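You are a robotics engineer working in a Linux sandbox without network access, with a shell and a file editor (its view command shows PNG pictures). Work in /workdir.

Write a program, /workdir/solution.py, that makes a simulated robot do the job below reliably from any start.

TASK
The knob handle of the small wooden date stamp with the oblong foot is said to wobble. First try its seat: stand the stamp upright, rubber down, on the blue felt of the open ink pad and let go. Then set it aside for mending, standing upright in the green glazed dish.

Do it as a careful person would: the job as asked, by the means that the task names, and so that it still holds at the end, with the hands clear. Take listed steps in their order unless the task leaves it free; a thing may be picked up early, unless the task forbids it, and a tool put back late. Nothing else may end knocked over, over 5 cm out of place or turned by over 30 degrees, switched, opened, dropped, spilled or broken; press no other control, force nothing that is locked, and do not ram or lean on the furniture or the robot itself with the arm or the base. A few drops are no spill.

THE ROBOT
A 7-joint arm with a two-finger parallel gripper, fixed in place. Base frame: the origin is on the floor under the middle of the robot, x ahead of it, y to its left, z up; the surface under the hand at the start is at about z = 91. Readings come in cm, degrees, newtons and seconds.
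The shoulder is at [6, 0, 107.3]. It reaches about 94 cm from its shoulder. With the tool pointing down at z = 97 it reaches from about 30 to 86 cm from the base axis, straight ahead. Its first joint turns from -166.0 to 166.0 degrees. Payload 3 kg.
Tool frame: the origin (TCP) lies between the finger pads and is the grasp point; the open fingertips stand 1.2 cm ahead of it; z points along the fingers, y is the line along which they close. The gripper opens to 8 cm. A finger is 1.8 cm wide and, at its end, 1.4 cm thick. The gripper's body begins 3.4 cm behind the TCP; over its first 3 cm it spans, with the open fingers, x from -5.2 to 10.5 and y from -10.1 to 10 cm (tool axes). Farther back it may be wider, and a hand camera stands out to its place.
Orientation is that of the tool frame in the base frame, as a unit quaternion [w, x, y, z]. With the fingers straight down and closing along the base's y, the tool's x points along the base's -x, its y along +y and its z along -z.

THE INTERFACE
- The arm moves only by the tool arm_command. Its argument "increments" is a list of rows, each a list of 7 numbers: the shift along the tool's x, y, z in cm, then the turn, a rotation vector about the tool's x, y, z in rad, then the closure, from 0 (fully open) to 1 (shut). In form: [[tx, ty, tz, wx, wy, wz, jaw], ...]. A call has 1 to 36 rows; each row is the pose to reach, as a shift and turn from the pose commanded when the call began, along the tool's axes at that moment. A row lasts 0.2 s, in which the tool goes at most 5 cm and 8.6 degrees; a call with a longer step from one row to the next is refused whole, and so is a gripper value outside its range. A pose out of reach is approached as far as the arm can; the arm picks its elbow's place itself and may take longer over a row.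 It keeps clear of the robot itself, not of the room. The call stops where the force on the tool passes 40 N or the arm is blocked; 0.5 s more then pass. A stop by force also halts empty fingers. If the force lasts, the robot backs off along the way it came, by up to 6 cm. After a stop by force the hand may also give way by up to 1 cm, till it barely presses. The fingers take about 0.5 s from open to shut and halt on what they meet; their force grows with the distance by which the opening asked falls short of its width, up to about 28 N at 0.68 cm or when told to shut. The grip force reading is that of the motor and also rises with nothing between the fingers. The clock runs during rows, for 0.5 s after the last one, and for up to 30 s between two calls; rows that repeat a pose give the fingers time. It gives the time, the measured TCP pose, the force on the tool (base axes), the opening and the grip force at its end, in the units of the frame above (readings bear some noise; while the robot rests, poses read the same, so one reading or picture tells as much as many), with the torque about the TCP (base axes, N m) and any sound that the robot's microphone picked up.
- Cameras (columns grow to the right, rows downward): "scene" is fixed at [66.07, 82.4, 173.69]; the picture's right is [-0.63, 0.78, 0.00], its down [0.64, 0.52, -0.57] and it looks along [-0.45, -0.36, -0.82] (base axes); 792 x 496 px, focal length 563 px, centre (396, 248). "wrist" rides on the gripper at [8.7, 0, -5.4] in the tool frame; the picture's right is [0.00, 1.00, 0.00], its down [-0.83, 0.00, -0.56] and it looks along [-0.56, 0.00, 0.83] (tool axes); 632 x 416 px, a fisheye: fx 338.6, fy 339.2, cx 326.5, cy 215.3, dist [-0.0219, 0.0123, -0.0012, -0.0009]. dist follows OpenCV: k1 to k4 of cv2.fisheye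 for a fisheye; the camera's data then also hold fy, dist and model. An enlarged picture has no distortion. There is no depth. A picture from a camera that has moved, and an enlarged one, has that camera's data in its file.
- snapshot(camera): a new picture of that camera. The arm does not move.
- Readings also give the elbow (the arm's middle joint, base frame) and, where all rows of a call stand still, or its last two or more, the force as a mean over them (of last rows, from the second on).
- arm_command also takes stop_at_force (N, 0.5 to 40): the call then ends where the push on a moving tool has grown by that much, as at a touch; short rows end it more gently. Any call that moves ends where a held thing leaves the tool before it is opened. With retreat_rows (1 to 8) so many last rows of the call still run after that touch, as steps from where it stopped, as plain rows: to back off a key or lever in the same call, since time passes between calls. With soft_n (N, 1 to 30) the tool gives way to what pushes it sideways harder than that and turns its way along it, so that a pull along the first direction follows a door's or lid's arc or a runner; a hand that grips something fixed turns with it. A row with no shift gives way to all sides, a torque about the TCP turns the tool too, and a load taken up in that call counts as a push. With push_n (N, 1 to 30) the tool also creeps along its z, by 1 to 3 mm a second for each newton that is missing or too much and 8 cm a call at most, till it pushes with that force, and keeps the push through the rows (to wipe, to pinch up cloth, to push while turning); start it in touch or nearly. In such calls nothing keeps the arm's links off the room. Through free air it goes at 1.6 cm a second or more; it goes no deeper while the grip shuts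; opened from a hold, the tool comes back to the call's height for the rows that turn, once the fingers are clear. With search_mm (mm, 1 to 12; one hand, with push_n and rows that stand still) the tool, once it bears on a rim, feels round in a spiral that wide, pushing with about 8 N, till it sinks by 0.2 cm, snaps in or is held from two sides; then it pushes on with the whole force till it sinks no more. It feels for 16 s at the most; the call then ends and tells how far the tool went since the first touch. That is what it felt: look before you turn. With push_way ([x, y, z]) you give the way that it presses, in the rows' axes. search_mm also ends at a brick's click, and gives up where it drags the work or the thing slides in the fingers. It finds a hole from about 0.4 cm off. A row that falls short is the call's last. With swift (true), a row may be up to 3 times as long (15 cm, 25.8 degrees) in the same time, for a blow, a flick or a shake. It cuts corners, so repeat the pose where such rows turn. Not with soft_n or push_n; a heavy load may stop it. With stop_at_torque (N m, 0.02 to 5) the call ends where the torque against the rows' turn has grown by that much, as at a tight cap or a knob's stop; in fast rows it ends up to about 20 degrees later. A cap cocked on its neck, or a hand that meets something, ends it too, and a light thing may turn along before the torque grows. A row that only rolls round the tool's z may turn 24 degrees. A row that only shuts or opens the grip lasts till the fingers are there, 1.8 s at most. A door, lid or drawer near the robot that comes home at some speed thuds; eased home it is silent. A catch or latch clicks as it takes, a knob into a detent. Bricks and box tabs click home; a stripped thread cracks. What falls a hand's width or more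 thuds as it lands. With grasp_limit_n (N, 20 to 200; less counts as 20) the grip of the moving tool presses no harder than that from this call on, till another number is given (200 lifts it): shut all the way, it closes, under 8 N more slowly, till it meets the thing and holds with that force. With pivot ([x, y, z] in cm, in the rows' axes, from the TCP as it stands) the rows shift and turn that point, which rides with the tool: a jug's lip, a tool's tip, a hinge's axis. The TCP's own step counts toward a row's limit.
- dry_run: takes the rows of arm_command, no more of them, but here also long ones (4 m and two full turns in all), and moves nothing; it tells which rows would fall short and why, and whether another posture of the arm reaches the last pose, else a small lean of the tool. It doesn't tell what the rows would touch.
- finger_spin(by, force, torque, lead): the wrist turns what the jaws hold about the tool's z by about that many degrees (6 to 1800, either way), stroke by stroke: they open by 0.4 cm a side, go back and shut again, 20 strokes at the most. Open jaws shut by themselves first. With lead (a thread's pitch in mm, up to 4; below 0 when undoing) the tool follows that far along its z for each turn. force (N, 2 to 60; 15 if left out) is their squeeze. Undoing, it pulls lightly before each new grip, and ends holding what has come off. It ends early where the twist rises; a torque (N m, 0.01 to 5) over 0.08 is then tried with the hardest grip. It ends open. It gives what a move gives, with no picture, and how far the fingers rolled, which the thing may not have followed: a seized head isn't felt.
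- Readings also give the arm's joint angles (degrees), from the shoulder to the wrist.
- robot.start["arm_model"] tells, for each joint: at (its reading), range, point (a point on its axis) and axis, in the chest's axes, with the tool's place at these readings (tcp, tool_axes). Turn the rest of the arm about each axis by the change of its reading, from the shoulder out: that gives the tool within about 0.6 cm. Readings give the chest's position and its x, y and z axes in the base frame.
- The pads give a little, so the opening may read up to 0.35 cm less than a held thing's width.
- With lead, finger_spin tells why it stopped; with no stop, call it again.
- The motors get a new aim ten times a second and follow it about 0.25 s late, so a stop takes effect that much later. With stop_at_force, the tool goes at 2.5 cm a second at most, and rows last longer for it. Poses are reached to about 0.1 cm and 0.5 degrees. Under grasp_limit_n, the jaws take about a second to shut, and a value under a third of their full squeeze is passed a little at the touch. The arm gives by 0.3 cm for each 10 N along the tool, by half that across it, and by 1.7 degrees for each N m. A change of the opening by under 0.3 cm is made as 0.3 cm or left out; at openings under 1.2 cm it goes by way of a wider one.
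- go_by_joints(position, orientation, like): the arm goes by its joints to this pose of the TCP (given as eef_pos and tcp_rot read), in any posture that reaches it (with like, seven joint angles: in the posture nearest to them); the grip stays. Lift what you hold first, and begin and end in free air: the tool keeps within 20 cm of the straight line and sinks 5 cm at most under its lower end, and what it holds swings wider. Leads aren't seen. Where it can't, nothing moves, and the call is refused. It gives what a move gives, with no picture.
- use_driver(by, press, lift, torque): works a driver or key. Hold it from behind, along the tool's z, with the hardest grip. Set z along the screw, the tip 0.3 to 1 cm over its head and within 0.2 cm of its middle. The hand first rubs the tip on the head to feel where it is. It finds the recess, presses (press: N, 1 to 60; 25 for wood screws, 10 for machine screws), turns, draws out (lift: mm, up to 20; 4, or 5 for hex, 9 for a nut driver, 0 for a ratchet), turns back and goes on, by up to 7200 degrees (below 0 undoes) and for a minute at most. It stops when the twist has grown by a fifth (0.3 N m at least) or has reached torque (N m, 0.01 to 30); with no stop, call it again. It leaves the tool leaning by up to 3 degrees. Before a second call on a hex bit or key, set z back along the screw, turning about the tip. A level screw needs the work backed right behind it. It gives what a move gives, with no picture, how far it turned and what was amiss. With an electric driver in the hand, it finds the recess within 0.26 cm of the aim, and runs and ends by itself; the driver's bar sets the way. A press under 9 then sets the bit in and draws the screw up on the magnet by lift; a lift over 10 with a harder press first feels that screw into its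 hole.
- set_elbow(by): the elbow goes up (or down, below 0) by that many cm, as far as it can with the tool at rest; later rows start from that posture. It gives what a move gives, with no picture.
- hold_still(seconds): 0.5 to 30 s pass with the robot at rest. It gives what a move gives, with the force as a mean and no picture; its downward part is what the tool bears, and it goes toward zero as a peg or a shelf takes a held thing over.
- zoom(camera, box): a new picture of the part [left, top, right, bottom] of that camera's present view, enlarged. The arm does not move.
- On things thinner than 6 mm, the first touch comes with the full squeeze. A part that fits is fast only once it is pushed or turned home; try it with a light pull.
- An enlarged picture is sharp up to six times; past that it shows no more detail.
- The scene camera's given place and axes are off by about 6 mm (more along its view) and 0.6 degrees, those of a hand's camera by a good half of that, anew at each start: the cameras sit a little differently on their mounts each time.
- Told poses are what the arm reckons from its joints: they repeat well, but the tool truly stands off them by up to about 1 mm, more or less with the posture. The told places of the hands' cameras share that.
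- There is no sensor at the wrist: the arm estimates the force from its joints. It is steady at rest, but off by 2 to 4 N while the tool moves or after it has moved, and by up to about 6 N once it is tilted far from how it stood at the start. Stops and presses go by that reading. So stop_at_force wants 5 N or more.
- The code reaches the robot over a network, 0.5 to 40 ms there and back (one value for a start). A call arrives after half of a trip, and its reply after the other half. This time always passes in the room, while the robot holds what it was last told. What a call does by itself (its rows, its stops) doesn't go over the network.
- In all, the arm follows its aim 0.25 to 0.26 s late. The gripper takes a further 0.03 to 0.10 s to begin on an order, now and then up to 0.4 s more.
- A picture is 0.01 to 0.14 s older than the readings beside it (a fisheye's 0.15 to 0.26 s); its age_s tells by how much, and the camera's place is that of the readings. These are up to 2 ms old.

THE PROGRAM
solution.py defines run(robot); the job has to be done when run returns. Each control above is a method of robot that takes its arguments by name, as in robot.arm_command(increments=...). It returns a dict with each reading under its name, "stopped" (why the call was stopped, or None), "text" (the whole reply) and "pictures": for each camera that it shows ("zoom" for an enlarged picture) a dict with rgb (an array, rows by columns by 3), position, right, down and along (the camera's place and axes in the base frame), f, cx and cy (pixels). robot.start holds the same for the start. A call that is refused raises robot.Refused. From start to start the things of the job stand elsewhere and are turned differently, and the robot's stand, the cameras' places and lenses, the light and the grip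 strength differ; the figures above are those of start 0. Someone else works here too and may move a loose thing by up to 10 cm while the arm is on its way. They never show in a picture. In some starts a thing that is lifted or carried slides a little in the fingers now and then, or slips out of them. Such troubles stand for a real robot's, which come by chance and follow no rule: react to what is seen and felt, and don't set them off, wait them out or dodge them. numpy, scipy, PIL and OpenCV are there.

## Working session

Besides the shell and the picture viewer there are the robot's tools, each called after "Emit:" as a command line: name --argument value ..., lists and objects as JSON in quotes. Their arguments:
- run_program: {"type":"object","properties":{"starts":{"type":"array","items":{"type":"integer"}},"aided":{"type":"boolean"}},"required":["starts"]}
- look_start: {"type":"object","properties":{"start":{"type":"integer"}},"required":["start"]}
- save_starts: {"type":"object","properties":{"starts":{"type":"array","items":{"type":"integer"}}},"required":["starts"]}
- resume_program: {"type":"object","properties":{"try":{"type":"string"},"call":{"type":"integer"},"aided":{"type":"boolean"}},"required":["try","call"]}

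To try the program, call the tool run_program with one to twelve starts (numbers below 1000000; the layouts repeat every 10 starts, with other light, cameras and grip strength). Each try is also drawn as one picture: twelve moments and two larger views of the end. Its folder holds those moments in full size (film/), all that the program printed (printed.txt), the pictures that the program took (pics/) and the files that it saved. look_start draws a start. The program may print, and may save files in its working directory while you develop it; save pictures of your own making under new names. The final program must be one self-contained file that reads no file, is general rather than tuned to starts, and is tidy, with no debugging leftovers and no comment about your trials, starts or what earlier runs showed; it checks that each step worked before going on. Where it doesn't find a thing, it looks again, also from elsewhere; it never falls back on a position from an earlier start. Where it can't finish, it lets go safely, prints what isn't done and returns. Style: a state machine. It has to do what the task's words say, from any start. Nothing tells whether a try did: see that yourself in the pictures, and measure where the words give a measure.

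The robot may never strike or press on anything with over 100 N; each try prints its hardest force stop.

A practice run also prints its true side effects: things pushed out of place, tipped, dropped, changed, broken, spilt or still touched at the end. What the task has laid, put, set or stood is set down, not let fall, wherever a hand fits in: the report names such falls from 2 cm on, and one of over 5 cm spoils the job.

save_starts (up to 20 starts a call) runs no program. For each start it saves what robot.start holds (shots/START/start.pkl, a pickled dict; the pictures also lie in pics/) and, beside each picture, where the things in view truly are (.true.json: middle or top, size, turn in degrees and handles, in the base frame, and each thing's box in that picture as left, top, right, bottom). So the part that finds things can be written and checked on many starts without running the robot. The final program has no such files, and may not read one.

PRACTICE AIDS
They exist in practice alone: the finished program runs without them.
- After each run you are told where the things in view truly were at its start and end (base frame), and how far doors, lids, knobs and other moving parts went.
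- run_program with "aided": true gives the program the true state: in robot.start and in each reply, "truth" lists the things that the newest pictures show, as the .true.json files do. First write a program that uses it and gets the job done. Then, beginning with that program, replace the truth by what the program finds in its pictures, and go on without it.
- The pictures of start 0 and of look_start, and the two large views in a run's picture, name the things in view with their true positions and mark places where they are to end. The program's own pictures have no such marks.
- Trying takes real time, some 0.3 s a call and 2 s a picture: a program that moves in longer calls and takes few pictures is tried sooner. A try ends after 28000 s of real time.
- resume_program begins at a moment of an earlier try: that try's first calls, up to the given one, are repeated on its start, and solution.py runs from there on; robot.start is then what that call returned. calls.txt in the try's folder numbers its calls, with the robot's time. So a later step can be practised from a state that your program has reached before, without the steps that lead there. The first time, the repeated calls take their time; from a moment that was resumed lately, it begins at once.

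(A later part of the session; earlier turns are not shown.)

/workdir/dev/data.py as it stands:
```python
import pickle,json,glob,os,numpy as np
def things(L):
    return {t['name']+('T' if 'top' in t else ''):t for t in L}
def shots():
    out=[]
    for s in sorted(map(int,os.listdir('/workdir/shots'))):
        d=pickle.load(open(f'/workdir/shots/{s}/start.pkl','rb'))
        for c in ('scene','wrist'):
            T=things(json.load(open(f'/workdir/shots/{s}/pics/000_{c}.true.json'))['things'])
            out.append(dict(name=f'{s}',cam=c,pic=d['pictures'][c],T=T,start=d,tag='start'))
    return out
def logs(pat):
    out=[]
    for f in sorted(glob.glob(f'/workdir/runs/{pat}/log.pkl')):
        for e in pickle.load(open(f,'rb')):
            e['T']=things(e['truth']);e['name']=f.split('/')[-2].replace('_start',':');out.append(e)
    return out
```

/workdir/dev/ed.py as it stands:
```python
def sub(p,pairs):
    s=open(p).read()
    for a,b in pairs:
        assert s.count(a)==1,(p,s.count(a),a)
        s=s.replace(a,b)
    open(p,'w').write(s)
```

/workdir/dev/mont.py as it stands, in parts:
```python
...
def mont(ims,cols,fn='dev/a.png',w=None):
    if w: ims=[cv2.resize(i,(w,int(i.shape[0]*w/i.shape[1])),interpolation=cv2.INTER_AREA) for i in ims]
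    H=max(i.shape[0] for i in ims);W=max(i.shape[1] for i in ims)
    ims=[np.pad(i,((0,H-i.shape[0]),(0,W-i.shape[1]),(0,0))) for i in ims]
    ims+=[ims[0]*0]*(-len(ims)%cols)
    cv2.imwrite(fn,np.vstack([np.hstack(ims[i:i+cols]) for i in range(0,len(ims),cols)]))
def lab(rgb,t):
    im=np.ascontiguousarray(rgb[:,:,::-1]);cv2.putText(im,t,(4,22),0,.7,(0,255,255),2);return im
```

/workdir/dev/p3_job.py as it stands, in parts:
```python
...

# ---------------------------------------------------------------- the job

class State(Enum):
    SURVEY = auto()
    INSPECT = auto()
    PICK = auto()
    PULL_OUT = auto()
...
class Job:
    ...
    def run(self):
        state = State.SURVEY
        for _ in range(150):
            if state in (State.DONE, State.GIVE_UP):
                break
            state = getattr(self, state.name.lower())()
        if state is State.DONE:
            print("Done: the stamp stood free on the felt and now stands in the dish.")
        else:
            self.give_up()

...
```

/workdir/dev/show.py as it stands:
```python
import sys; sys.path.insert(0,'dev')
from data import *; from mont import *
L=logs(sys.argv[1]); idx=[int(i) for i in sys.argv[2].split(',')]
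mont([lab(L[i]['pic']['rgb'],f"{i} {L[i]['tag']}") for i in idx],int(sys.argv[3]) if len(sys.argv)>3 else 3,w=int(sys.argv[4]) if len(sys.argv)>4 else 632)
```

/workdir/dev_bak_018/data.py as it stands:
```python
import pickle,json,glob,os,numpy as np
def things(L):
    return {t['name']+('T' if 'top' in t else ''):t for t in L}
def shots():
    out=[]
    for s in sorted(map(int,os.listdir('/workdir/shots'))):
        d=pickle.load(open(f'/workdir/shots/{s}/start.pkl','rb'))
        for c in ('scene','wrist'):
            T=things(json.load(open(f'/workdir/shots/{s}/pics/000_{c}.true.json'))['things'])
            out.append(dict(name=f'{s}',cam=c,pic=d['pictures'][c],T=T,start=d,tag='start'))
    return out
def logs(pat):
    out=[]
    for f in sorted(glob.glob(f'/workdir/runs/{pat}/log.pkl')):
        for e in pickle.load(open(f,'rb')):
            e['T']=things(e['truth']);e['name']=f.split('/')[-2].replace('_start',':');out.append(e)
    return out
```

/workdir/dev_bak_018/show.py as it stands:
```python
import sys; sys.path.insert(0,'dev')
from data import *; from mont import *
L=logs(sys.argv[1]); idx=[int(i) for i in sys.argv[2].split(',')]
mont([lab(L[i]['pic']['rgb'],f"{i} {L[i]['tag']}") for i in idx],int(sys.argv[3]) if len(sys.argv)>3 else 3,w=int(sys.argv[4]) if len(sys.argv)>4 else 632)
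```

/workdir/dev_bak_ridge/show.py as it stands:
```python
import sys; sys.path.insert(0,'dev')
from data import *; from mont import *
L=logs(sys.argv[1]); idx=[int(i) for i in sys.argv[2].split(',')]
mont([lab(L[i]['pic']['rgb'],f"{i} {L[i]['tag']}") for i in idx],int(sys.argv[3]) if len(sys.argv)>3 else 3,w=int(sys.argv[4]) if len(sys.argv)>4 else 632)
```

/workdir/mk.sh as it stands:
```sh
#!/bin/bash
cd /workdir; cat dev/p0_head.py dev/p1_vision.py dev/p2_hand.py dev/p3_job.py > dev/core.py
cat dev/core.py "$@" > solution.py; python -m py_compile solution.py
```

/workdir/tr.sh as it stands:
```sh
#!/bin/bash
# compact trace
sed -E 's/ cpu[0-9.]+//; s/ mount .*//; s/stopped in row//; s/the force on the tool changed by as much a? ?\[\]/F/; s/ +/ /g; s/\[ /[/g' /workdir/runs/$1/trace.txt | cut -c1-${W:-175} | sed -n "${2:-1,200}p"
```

```bash
cd /workdir && W=400 ./tr.sh 032_start98 1,900 | grep -vE "^( fit| stop: [0-9]+: F|carry->CARRY|carry->SET|carry->SLIP| dry: would fall short: row 1, 2, 3, 4, 5 )" | sed -E 's/ dyaw[-0-9]+//; s/ gap[0-9.]+//; s/ felt0.[0-9]//; s/ dish0.[0-9]//' | cut -c1-140 | sed -n 15,75p; python dev/show.py 032_start98 8,10,11,12,13,14,15,17,19,20,21,22 4 400
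```

```text
survey->INSPECT c85 t124 pic22 None z118.8 lean0 q[48 24 2 68 -1 88 -175]
inspect->SURVEY c89 t128 pic23 None z107.6 lean-0 q[58 40 -2 59 1 81 -108]
survey->INSPECT c90 t128 pic24 None z107.6 lean-0 q[58 40 -2 59 1 81 -108]
inspect->INSPECT c95 t134 pic25 None z106.9 lean30 q[78 44 1 59 -30 66 -107]
 dry: would fall short: row 4, 5, 6 (row 4: the arm would meet the robot's body; short by 0.5 cm and 1.0 degrees; no clear posture reaches t
 REFUSED go_by_joints it found no way there; nothing moved
 REFUSED go_by_joints it found no way there; nothing moved
 dry: would fall short: row 4, 5, 6 (row 4: the arm would meet the robot's body; short by 1.6 cm and 4.0 degrees; no clear posture reaches t
 REFUSED go_by_joints it found no way there; nothing moved
 dry: would fall short: row 5, 6, 7 (row 5: the arm would meet the robot's body; short by 3.6 cm and 12.0 degrees; no clear posture reaches 
 dry: would fall short: row 4, 5 (row 4: the arm would meet the robot's body; short by 3.6 cm and 4.0 degrees; no clear posture reaches the 
 REFUSED go_by_joints it found no way there; nothing moved
inspect->INSPECT c175 t139 pic26 None z107.7 lean-0 q[102 -46 0 158 0 68 -123]
inspect->SURVEY c179 t145 pic27 None z106.9 lean30 q[110 41 10 66 -32 53 -124]
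survey->INSPECT c180 t145 pic28 None z106.9 lean30 q[110 41 10 66 -32 53 -124]
inspect->SURVEY c184 t149 pic29 None z105.2 lean45 q[100 51 11 60 -37 30 -140]
survey->INSPECT c185 t149 pic30 None z105.2 lean45 q[100 51 11 60 -37 30 -140]
inspect->INSPECT c189 t153 pic31 None z106.9 lean30 q[104 48 23 60 -32 47 -153]
inspect->SURVEY c194 t159 pic32 None z105.1 lean45 q[105 48 9 67 -24 22 -159]
survey->SURVEY c199 t165 pic34 None dish1.2 z118.8 lean0 q[79 24 6 69 -3 88 -170]
survey->INSPECT c200 t165 pic35 None dish1.2 z118.8 lean0 q[79 24 6 69 -3 88 -170]
inspect->PICK c209 t184 pic38 None err[0.19 0.12 -0.08] tilt88/91 true[29.3, 52.8, 92.5] z109.4 lean-0 q[63 8 4 104 -1 67 -187]
pick->PULL_OUT c210 t184 pic39 counter err[0.19 0.12 -0.08] tilt88/91 true[29.3, 52.8, 92.5] z109.4 lean-0 q[63 8 4 104 -1 67 -187]
pull_out->INSPECT c224 t207 pic41 counter err[3.19 -5.78 -0.08] tilt88/91 true[26.3, 58.7, 92.5] z94.3 lean12 q[72 24 5 103 -14 61 -33]
inspect->PICK c236 t224 pic44 counter err[0.17 -0.03 -0.03] tilt88/91 true[26.3, 58.7, 92.5] z109.4 lean-0 q[73 6 0 107 0 66 43]
 stop: 4: the held thing left the tool; the commande [] [23.08, 59.59, 100.79] [0.7, -1.7, 1.2] gap 0.0
pick->CARRY c246 t243 pic47 counter err[-0.13 -0.33 -0.03] tilt88/91 true[26.6, 59.0, 92.5] z100.8 lean12 q[74 20 3 100 -12 68 -35]
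slipped->INSPECT c247 t245 pic47 counter err[-0.2 -0.33 7.7 ] tilt87/91 true[26.6, 59.0, 92.5] z100.8 lean12 q[74 20 3 100 -12 68 -35]
inspect->PICK c259 t262 pic50 counter err[0.14 -0. -0.07] tilt88/91 true[26.6, 59.0, 92.5] z109.4 lean-0 q[75 8 -2 105 0 67 58]
pick->CARRY c269 t282 pic53 counter err[0.03 0.03 -0.18] tilt88/88 true[26.7, 58.9, 104.4] z104.9 lean12 q[73 19 4 95 -11 75 -36]
set_down->INSPECT c281 t295 pic56 counter err[0.09 -0.07 0.04] tilt89/91 true[22.4, 66.3, 92.5] z93.5 lean12 q[78 42 3 75 -5 75 -16]
inspect->PICK c293 t312 pic59 counter err[0.2 -0.05 0.02] tilt87/91 true[22.4, 66.3, 92.5] z109.4 lean-0 q[78 21 2 87 -1 72 79]
pick->INSPECT c301 t327 pic62 counter err[-0.1 9.45 0.02] tilt87/91 true[22.7, 56.8, 92.5] z92.7 lean38 q[65 45 3 74 31 83 51]
inspect->PICK c317 t346 pic66 counter err[0.17 -0. -0.05] tilt88/91 true[22.7, 56.8, 92.5] z109.4 lean-0 q[67 9 5 103 -1 68 -123]
pick->INSPECT c327 t372 pic69 counter err[0.27 -0. -0.05] tilt88/91 true[22.6, 56.8, 92.5] z92.8 lean30 q[77 17 0 122 -46 40 -76]
inspect->PICK c339 t388 pic72 counter err[0.17 -0.08 0.02] tilt87/91 true[22.6, 56.8, 92.5] z109.4 lean-0 q[67 3 10 111 -1 66 62]
pick->CARRY c349 t414 pic75 counter err[0.19 0.04 0.08] tilt87/91 true[22.6, 56.6, 105.1] z105.1 lean-0 q[64 8 10 111 -2 61 68]
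set_down->INSPECT c361 t428 pic78 counter err[0.27 0.18 -0.06] tilt92/91 true[22.3, 66.2, 92.5] z92.9 lean4 q[68 33 9 93 -1 56 69]
inspect->PICK c373 t443 pic81 counter err[0.24 0. -0.08] tilt88/91 true[22.3, 66.2, 92.5] z109.4 lean0 q[71 26 4 78 -2 75 -119]
pick->CARRY c383 t460 pic84 counter err[0.23 -0.01 -0.1 ] tilt88/91 true[22.3, 66.2, 104.8] z104.9 lean-24 q[64 33 8 75 18 83 -119]
 stop: 7: the held thing left the tool; the commande [] [21.08, 66.75, 97.3] [1.8, -1.4, 0.2] gap 0.0
slipped->INSPECT c389 t468 pic86 counter err[-14.65 7.06 4.64] tilt15/91 true[35.9, 59.5, 92.5] z97.3 lean51 q[96 49 -12 65 -34 95 -55]
inspect->SURVEY c395 t474 pic87 counter err[-14.65 7.06 4.64] tilt15/91 true[35.9, 59.5, 92.5] z107.7 lean0 q[74 23 1 86 -1 71 -74]
survey->INSPECT c396 t474 pic88 counter err[-14.65 7.06 4.64] tilt15/91 true[35.9, 59.5, 92.5] z107.7 lean0 q[74 23 1 86 -1 71 -74]
inspect->PICK c405 t494 pic91 counter err[0.08 -0.06 -0.07] tilt90/91 true[35.9, 59.5, 92.5] z109.4 lean-0 q[58 22 4 85 -2 73 -89]
pick->PULL_OUT c406 t494 pic92 counter err[0.08 -0.06 -0.07] tilt90/91 true[35.9, 59.5, 92.5] z109.4 lean-0 q[58 22 4 85 -2 73 -89]
pull_out->INSPECT c419 t516 pic94 counter err[6.08 -3.46 -0.07] tilt90/91 true[29.9, 62.9, 92.5] z94.3 lean12 q[68 42 1 74 0 77 0]
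inspect->PICK c430 t529 pic97 counter err[0.06 -0.16 0.05] tilt88/91 true[29.9, 62.9, 92.5] z109.4 lean0 q[70 30 -1 73 0 77 -186]
 stop: 5: the held thing left the tool; the commande [] [30.81, 65.11, 102.77] [1.5, 0.0, -0.8] gap 0.25
pick->CARRY c439 t553 pic100 counter err[-5.74 -10.76 -0.25] tilt88/87 true[35.7, 73.5, 92.8] z102.8 lean0 q[68 28 1 85 0 66 -180]
slipped->INSPECT c440 t556 pic100 counter err[-6.47 -11.67 9.54] tilt88/91 true[36.4, 74.3, 92.5] z102.8 lean0 q[68 28 1 85 0 66 -180]
inspect->PICK c460 t578 pic104 counter err[0.16 0.01 -0.04] tilt88/91 true[36.4, 74.3, 92.5] z107.4 lean-20 q[78 32 -1 76 -19 63 69]
 stop: 4: the held thing left the tool; the commande [] [34.61, 72.62, 100.18] [-0.1, -0.9, -0.1] gap 0.23
pick->CARRY c469 t595 pic107 counter err[0.36 0.51 -0.04] tilt88/91 true[36.2, 73.8, 92.5] z100.2 lean-12 q[65 41 7 71 -12 58 34]
slipped->INSPECT c470 t598 pic107 counter err[0.31 0.51 7.1 ] tilt88/91 true[36.2, 73.8, 92.5] z100.2 lean-12 q[65 41 7 71 -12 57 34]
inspect->PICK c486 t620 pic110 counter err[0.23 0.01 0.03] tilt87/91 true[36.2, 73.8, 92.5] z107.4 lean-20 q[58 39 0 64 20 74 -82]
pick->CARRY c496 t640 pic113 counter err[0.14 0.08 0.05] tilt87/91 true[36.3, 73.7, 104.3] z104.9 lean12 q[67 39 4 68 -10 64 -142]
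set_down->INSPECT c508 t653 pic116 counter err[0.31 -0.17 0.11] tilt93/91 true[22.2, 66.6, 92.5] z93.8 lean8 q[78 28 2 101 -11 48 -110]
inspect->PICK c519 t666 pic119 counter err[0.25 -0.04 0.06] tilt88/91 true[22.2, 66.6, 92.5] z109.4 lean0 q[79 20 0 87 0 72 64]
pick->CARRY c529 t686 pic122 counter err[-0.17 -0.02 0.31] tilt88/86 true[22.6, 66.6, 104.6] z104.9 lean-24 q[68 36 3 68 18 90 -127]
set_down->INSPECT c541 t702 pic125 counter err[0.91 -0.48 0.23] tilt22/0 true[20.6, 66.8, 94.5] z95.0 lean51 q[101 46 -18 76 -34 84 -58]
```

View /workdir/dev/a.png

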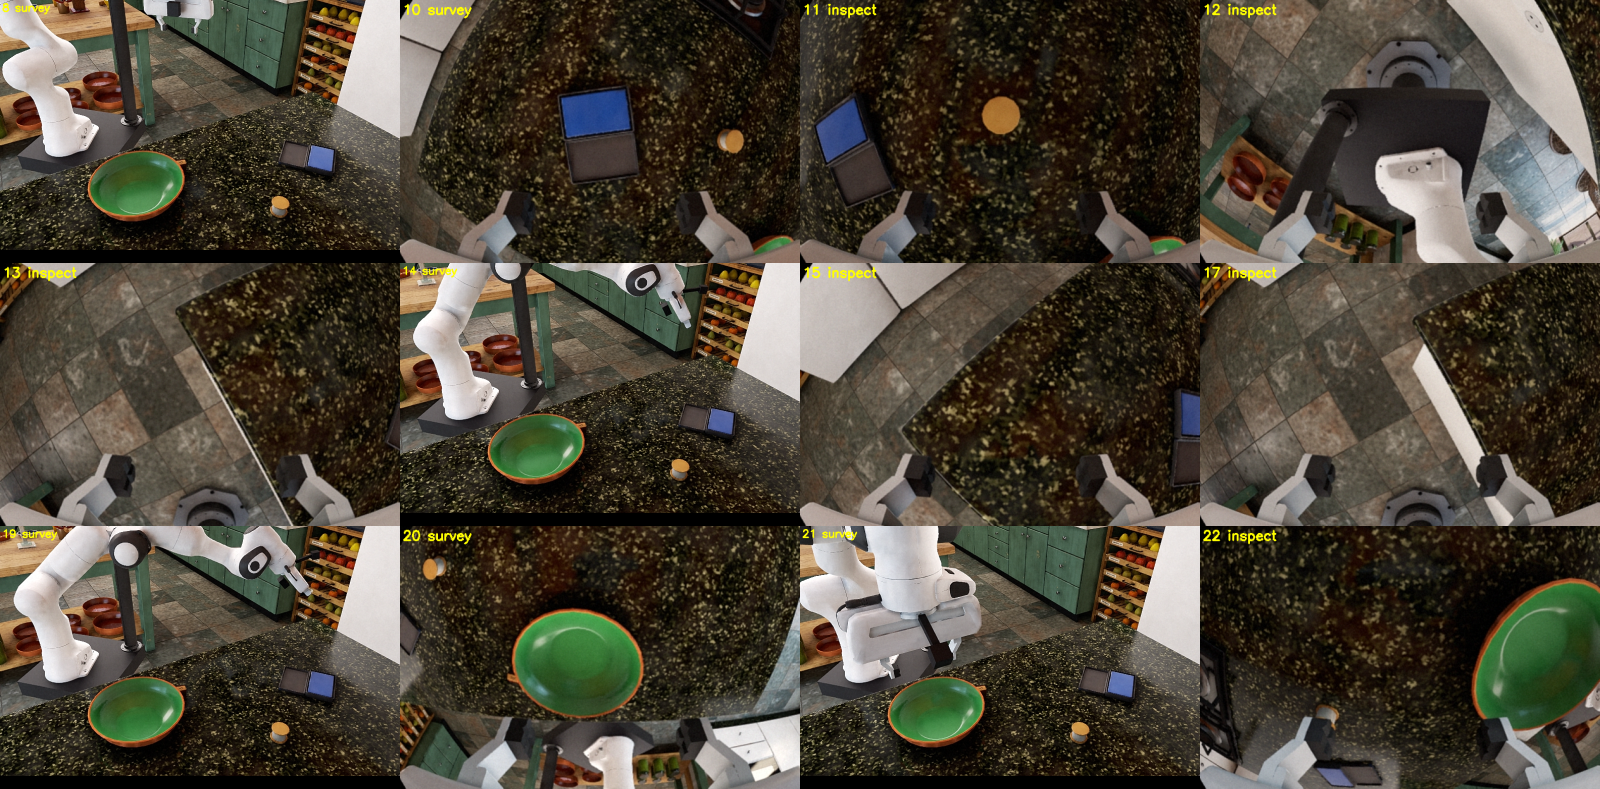

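```bash
cd /workdir && ./mk.sh && cp -r dev dev_bak_032 2>/dev/null; python - <<'E'
import ast,re,collections
src=open('solution.py').read();t=ast.parse(src)
names=collections.Counter(re.findall(r'[A-Za-z_]\w*',src))
defs=set()
for n in ast.walk(t):
    if isinstance(n,(ast.FunctionDef,ast.ClassDef)): defs.add(n.name)
    elif isinstance(n,ast.Name) and isinstance(n.ctx,ast.Store): defs.add(n.id)
    elif isinstance(n,ast.Attribute) and isinstance(n.ctx,ast.Store): defs.add(n.attr)
    elif isinstance(n,ast.arg): defs.add(n.arg)
    elif isinstance(n,ast.alias): defs.add(n.asname or n.name)
print('once:',[d for d in defs if names[d]<2])
print('long:',[i+1 for i,l in enumerate(src.split('\n')) if len(l)>120], 'lines',src.count('\n'))
print([l for l in src.split('\n') if re.search(r'truth|open\(|pickle|print\(|start \d|trial|debug',l)])
E
python -m pyflakes solution.py 2>&1 | head -5; grep -n "Refused" solution.py
```

```text
once: ['set_down', 'carry', 'inspect', 'pull_out', 'survey', 'pick']
long: [] lines 1389
['            print("Done: the stamp stood free on the felt and now stands in the dish.")', '        print("The stamp slipped out of the fingers; looking for it.")', '        print(f"Not done: {left if self.seat_tried else \'trying the seat on the felt, and \' + left} ({self.trouble}).")']
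python3.13: No module named pyflakes
574:        except self.robot.Refused:
592:            except self.robot.Refused:
674:        except self.robot.Refused:
```

```bash
cd /workdir && python - <<'E'
import sys;sys.path.insert(0,'dev')
from ed import sub
sub('dev/p3_job.py',[
('''        state = State.SURVEY
        for _ in range(150):
            if state in (State.DONE, State.GIVE_UP):
                break
            state = getattr(self, state.name.lower())()
''','''        state, steps = State.SURVEY, 0
        while state not in (State.DONE, State.GIVE_UP) and steps < MOST_STEPS:
            try:
                state, steps = getattr(self, state.name.lower())(), steps + 1
            except self.robot.Refused as refusal:
                state, self.trouble = State.GIVE_UP, f"the robot refused a call: {refusal}"
'''),
('''# ---------------------------------------------------------------- the job

class State''','''# ---------------------------------------------------------------- the job

MOST_STEPS = 220


class State'''),
])
E
./mk.sh && cmp solution.py dev/core.py && tail -3 solution.py && md5sum solution.py
```

```text
def run(robot):
    Job(robot).run()
5e44d660e73b9b8facc461baed7ea998  solution.py
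```

Emit:
run_program --starts '[1000,1101,1202,1303,1404,1505,1606,1707,1808,1909,2018,2122]'

```text
start 1000: the program ran to its end; ended at 91 s after 77 calls; force stops 0; side effects: none; picture: runs/033_start1000/film.png
truly, at the start (base frame, cm): date stamp middle [33.7, 47.2, 94.5], turned -117.0 degrees; ink pad top [2.0, 72.4, 92.4], turned -171.0 degrees; quince bowl top [57.4, 41.7, 91.7], turned -31.0 degrees; green glazed dish middle [57.4, 41.7, 94.1], turned -31.0 degrees
truly, at the end (base frame, cm): date stamp middle [56.9, 42.0, 95.2], turned 137.0 degrees; ink pad top [2.1, 72.5, 92.4], turned -171.0 degrees; quince bowl top [57.4, 41.7, 91.7], turned -31.0 degrees; green glazed dish middle [57.4, 41.7, 94.1], turned -31.0 degrees
Done: the stamp stood free on the felt and now stands in the dish.

start 1101: the program ran to its end; ended at 94 s after 77 calls; force stops 0; side effects: none; picture: runs/033_start1101/film.png
truly, at the start (base frame, cm): date stamp middle [34.2, 32.8, 94.5], turned 141.0 degrees; ink pad top [0.2, 69.4, 92.4], turned 3.0 degrees; quince bowl top [56.2, 35.7, 91.7], turned 66.0 degrees; ink pad middle [0.0, 73.0, 91.8], turned 3.0 degrees; wick reel middle [49.0, 64.1, 92.5], turned -45.0 degrees; green glazed dish middle [56.2, 35.7, 94.1], turned 66.0 degrees
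truly, at the end (base frame, cm): date stamp middle [56.3, 35.3, 95.2], turned 123.0 degrees; quince bowl top [56.2, 35.7, 91.7], turned 66.0 degrees; green glazed dish middle [56.2, 35.7, 94.1], turned 66.0 degrees; wick reel middle [49.0, 64.1, 92.5], turned -45.0 degrees
Done: the stamp stood free on the felt and now stands in the dish.

start 1202: the program ran to its end; ended at 112 s after 83 calls; force stops 0; side effects: none; picture: runs/033_start1202/film.png
truly, at the start (base frame, cm): date stamp middle [34.6, 41.0, 94.5], turned 69.0 degrees; ink pad top [49.6, 75.9, 92.4], turned 65.0 degrees; quince bowl top [73.7, 53.3, 91.7], turned 155.0 degrees; wick reel middle [57.7, 62.5, 92.5], turned -45.0 degrees
truly, at the end (base frame, cm): date stamp middle [74.0, 53.2, 95.2], turned -130.0 degrees; ink pad top [49.6, 75.9, 92.4], turned 65.0 degrees; quince bowl top [73.7, 53.3, 91.7], turned 155.0 degrees; green glazed dish middle [73.7, 53.3, 94.1], turned 155.0 degrees; wick reel middle [57.7, 62.5, 92.5], turned -45.0 degrees
Done: the stamp stood free on the felt and now stands in the dish.

start 1303: the program ran to its end; ended at 88 s after 74 calls; force stops 0; side effects: none; picture: runs/033_start1303/film.png
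truly, at the start (base frame, cm): date stamp middle [37.7, 29.5, 94.5], turned 120.0 degrees; ink pad top [16.0, 54.1, 92.4], turned -101.0 degrees; quince bowl top [67.5, 38.5, 91.7], turned 108.0 degrees; ink pad middle [19.5, 53.5, 91.8], turned -101.0 degrees
truly, at the end (base frame, cm): date stamp middle [67.2, 38.3, 95.2], turned 33.0 degrees; quince bowl top [67.5, 38.5, 91.7], turned 108.0 degrees; green glazed dish middle [67.5, 38.5, 94.1], turned 108.0 degrees; wick reel middle [51.9, 66.0, 92.5], turned -45.0 degrees
Done: the stamp stood free on the felt and now stands in the dish.

start 1404: the program ran to its end; ended at 88 s after 77 calls; force stops 0; side effects: none; picture: runs/033_start1404/film.png
truly, at the start (base frame, cm): date stamp middle [45.8, 42.0, 94.5], turned 96.0 degrees; ink pad top [34.2, 69.8, 92.4], turned -125.0 degrees; quince bowl top [58.0, 19.9, 91.7], turned 150.0 degrees; green glazed dish middle [58.0, 19.9, 94.1], turned 150.0 degrees
truly, at the end (base frame, cm): date stamp middle [57.4, 20.6, 95.2], turned 4.0 degrees; ink pad top [34.2, 69.7, 92.4], turned -125.0 degrees; quince bowl top [58.0, 19.9, 91.7], turned 150.0 degrees; green glazed dish middle [58.0, 19.9, 94.1], turned 150.0 degrees
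Done: the stamp stood free on the felt and now stands in the dish.

start 1505: the program ran to its end; ended at 90 s after 75 calls; force stops 0; side effects: none; picture: runs/033_start1505/film.png
truly, at the start (base frame, cm): date stamp middle [51.6, 8.7, 94.5], turned 116.0 degrees; ink pad top [46.0, 48.8, 92.4], turned 1.0 degrees; quince bowl top [66.2, -13.0, 91.7], turned 122.0 degrees; green glazed dish middle [66.2, -13.0, 94.1], turned 122.0 degrees; wick reel middle [62.4, 15.0, 92.5], turned -90.0 degrees
truly, at the end (base frame, cm): date stamp middle [66.5, -13.2, 95.2], turned 120.0 degrees; ink pad top [46.0, 48.8, 92.4], turned 1.0 degrees; quince bowl top [66.2, -13.0, 91.7], turned 122.0 degrees; green glazed dish middle [66.2, -13.0, 94.1], turned 122.0 degrees; wick reel middle [62.4, 15.0, 92.5], turned -90.0 degrees
Done: the stamp stood free on the felt and now stands in the dish.

start 1606: the program ran to its end; ended at 106 s after 86 calls; force stops 0; side effects: none; picture: runs/033_start1606/film.png
truly, at the start (base frame, cm): date stamp middle [40.6, 43.6, 94.5], turned -157.0 degrees; ink pad top [21.9, 74.6, 92.4], turned -15.0 degrees; quince bowl top [70.8, 41.9, 91.7], turned -82.0 degrees; wick reel middle [52.5, 53.6, 92.5], turned -45.0 degrees; green glazed dish middle [70.8, 41.9, 94.1], turned -82.0 degrees
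truly, at the end (base frame, cm): date stamp middle [70.4, 41.5, 95.2], turned 17.0 degrees; ink pad top [22.0, 74.6, 92.4], turned -15.0 degrees; quince bowl top [70.8, 41.9, 91.7], turned -82.0 degrees; green glazed dish middle [70.8, 41.9, 94.1], turned -82.0 degrees; wick reel middle [52.5, 53.6, 92.5], turned -45.0 degrees
Done: the stamp stood free on the felt and now stands in the dish.

start 1707: the program ran to its end; ended at 106 s after 82 calls; force stops 0; side effects: none; picture: runs/033_start1707/film.png
truly, at the start (base frame, cm): date stamp middle [47.9, 40.1, 94.5], turned 152.0 degrees; ink pad top [49.3, 77.2, 92.4], turned 46.0 degrees; quince bowl top [69.9, 53.4, 91.7], turned 4.0 degrees; ink pad middle [46.8, 79.7, 91.8], turned 46.0 degrees; green glazed dish middle [69.9, 53.4, 94.1], turned 4.0 degrees; wick reel middle [59.5, 73.7, 92.5], turned -45.0 degrees
truly, at the end (base frame, cm): date stamp middle [70.0, 53.2, 95.2], turned -149.0 degrees; ink pad top [49.3, 77.2, 92.4], turned 46.0 degrees; quince bowl top [69.9, 53.4, 91.7], turned 4.0 degrees; green glazed dish middle [69.9, 53.4, 94.1], turned 4.0 degrees; wick reel middle [59.5, 73.7, 92.5], turned -45.0 degrees; ink pad middle [46.7, 79.7, 91.8], turned 46.0 degrees
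Done: the stamp stood free on the felt and now stands in the dish.

start 1808: the program ran to its end; ended at 106 s after 80 calls; force stops 0; side effects: none; picture: runs/033_start1808/film.png
truly, at the start (base frame, cm): date stamp middle [15.0, 63.6, 94.5], turned -29.0 degrees; ink pad top [12.4, 89.4, 92.4], turned 173.0 degrees; quince bowl top [38.5, 46.5, 91.7], turned 66.0 degrees; green glazed dish middle [38.5, 46.5, 94.1], turned 66.0 degrees; wick reel middle [33.8, 79.3, 92.5], turned -45.0 degrees
truly, at the end (base frame, cm): date stamp middle [37.7, 47.0, 95.2], turned -24.0 degrees; ink pad top [12.3, 89.5, 92.4], turned 173.0 degrees; quince bowl top [38.5, 46.5, 91.7], turned 66.0 degrees; green glazed dish middle [38.5, 46.5, 94.1], turned 66.0 degrees; wick reel middle [33.8, 79.3, 92.5], turned -45.0 degrees
Done: the stamp stood free on the felt and now stands in the dish.

start 1909: the program ran to its end; ended at 97 s after 78 calls; force stops 0; side effects: none; picture: runs/033_start1909/film.png
truly, at the start (base frame, cm): date stamp middle [18.7, 39.1, 94.5], turned -153.0 degrees; ink pad top [16.0, 83.0, 92.4], turned 91.0 degrees; quince bowl top [55.6, 41.0, 91.7], turned -25.0 degrees; wick reel middle [31.9, 60.3, 92.5], turned -45.0 degrees; ink pad middle [12.4, 82.9, 91.8], turned 91.0 degrees
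truly, at the end (base frame, cm): date stamp middle [56.1, 41.3, 95.2], turned -138.0 degrees; ink pad top [16.0, 82.9, 92.4], turned 91.0 degrees; quince bowl top [55.6, 41.0, 91.7], turned -25.0 degrees; green glazed dish middle [55.6, 41.0, 94.1], turned -25.0 degrees; wick reel middle [31.9, 60.3, 92.5], turned -45.0 degrees
Done: the stamp stood free on the felt and now stands in the dish.

start 2018: the program ran to its end; ended at 109 s after 80 calls; force stops 0; side effects: none; picture: runs/033_start2018/film.png
truly, at the start (base frame, cm): date stamp middle [15.0, 63.6, 94.5], turned -29.0 degrees; ink pad top [12.4, 89.4, 92.4], turned 173.0 degrees; quince bowl top [38.5, 46.5, 91.7], turned 66.0 degrees; green glazed dish middle [38.5, 46.5, 94.1], turned 66.0 degrees; wick reel middle [33.8, 79.3, 92.5], turned -45.0 degrees; ink pad middle [12.0, 85.9, 91.8], turned 173.0 degrees
truly, at the end (base frame, cm): date stamp middle [38.5, 46.6, 95.2], turned -37.0 degrees; ink pad top [12.5, 89.4, 92.4], turned 173.0 degrees; quince bowl top [38.5, 46.5, 91.7], turned 66.0 degrees; green glazed dish middle [38.5, 46.5, 94.1], turned 66.0 degrees; wick reel middle [33.8, 79.3, 92.5], turned -45.0 degrees
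Done: the stamp stood free on the felt and now stands in the dish.

start 2122: the program ran to its end; ended at 118 s after 87 calls; force stops 0; side effects: none; picture: runs/033_start2122/film.png
truly, at the start (base frame, cm): date stamp middle [34.6, 40.9, 94.5], turned 69.0 degrees; ink pad top [49.6, 75.9, 92.4], turned 65.0 degrees; quince bowl top [73.8, 53.2, 91.7], turned 155.0 degrees
truly, at the end (base frame, cm): date stamp middle [73.8, 53.5, 95.2], turned -134.0 degrees; ink pad top [49.6, 75.9, 92.4], turned 64.0 degrees; quince bowl top [73.8, 53.2, 91.7], turned 155.0 degrees; green glazed dish middle [73.8, 53.2, 94.1], turned 155.0 degrees; wick reel middle [57.8, 62.4, 92.5], turned -45.0 degrees; ink pad middle [46.3, 77.4, 91.8], turned 64.0 degrees
Done: the stamp stood free on the felt and now stands in the dish.
```

```bash
cd /workdir && ls runs/033_start1000 runs/033_start1000/pics runs/033_start1000/film | head -70; cat dev/mont.py
```

```text
runs/033_start1000:
calls.txt
film
film.png
pics
printed.txt
solution.py

runs/033_start1000/film:
00_0s.png
01_5s.png
02_13s.png
03_20s.png
04_30s.png
05_41s.png
06_46s.png
07_55s.png
08_65s.png
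09_77s.png
10_83s.png
11_91s.png

runs/033_start1000/pics:
000_scene.json
000_scene.png
000_wrist.json
000_wrist.png
001_scene.json
001_scene.png
006_wrist.json
006_wrist.png
009_wrist.json
009_wrist.png
014_wrist.json
014_wrist.png
018_wrist.json
018_wrist.png
019_scene.json
019_scene.png
022_wrist.json
022_wrist.png
026_wrist.json
026_wrist.png
029_wrist.json
029_wrist.png
030_scene.json
030_scene.png
033_wrist.json
033_wrist.png
036_wrist.json
036_wrist.png
049_wrist.json
049_wrist.png
054_wrist.json
054_wrist.png
055_scene.json
055_scene.png
058_wrist.json
058_wrist.png
062_wrist.json
062_wrist.png
065_wrist.json
065_wrist.png
066_scene.json
066_scene.png
071_wrist.json
071_wrist.png
073_wrist.json
073_wrist.png
086_wrist.json
import sys,pickle,cv2,numpy as np
def mont(ims,cols,fn='dev/a.png',w=None):
    if w: ims=[cv2.resize(i,(w,int(i.shape[0]*w/i.shape[1])),interpolation=cv2.INTER_AREA) for i in ims]
    H=max(i.shape[0] for i in ims);W=max(i.shape[1] for i in ims)
    ims=[np.pad(i,((0,H-i.shape[0]),(0,W-i.shape[1]),(0,0))) for i in ims]
    ims+=[ims[0]*0]*(-len(ims)%cols)
    cv2.imwrite(fn,np.vstack([np.hstack(ims[i:i+cols]) for i in range(0,len(ims),cols)]))
def lab(rgb,t):
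    im=np.ascontiguousarray(rgb[:,:,::-1]);cv2.putText(im,t,(4,22),0,.7,(0,255,255),2);return im
```

View /workdir/runs/033_start1808/film.png

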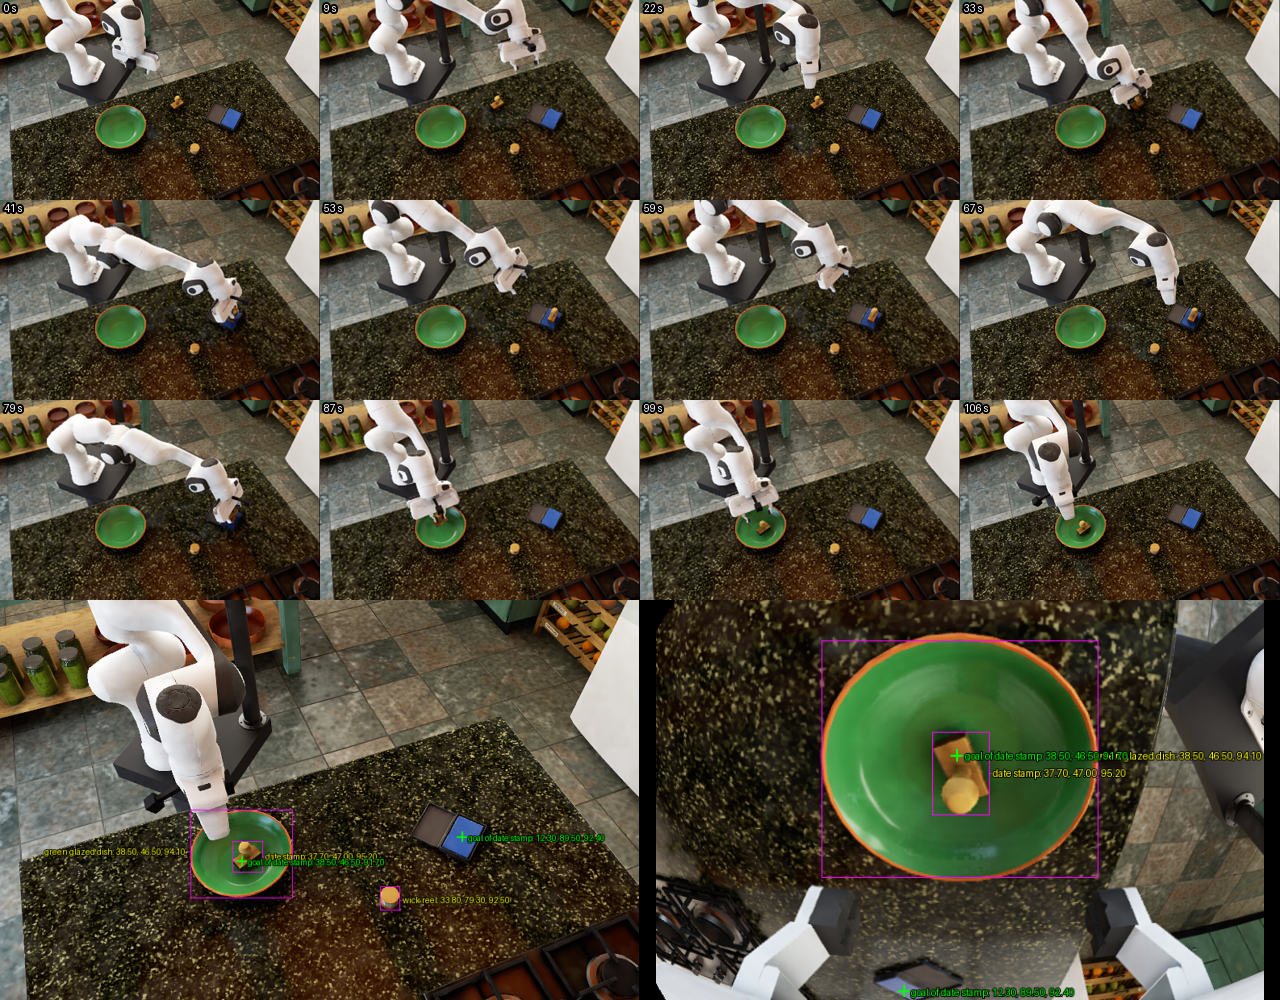

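```bash
cd /workdir && cat > dev/felt_check.py <<'E'
import sys,glob,os;sys.path.insert(0,'dev')
from mont import *
ims=[]
for d in sorted(glob.glob(f'runs/{sys.argv[1]}_start*')):
    n=sorted(int(os.path.basename(f)[:3]) for f in glob.glob(d+'/pics/*_wrist.png'))
    k=next((b for a,b in zip(n,n[1:]) if a>28 and b-a>=10),n[-1])
    im=cv2.imread(f'{d}/pics/{k:03d}_wrist.png')[60:330,160:490]
    ims.append(lab(im[:,:,::-1],d.split('start')[1]+f' #{k}'))
mont(ims,4,w=380)
E
python dev/felt_check.py 033
```

```text
(no output)
```

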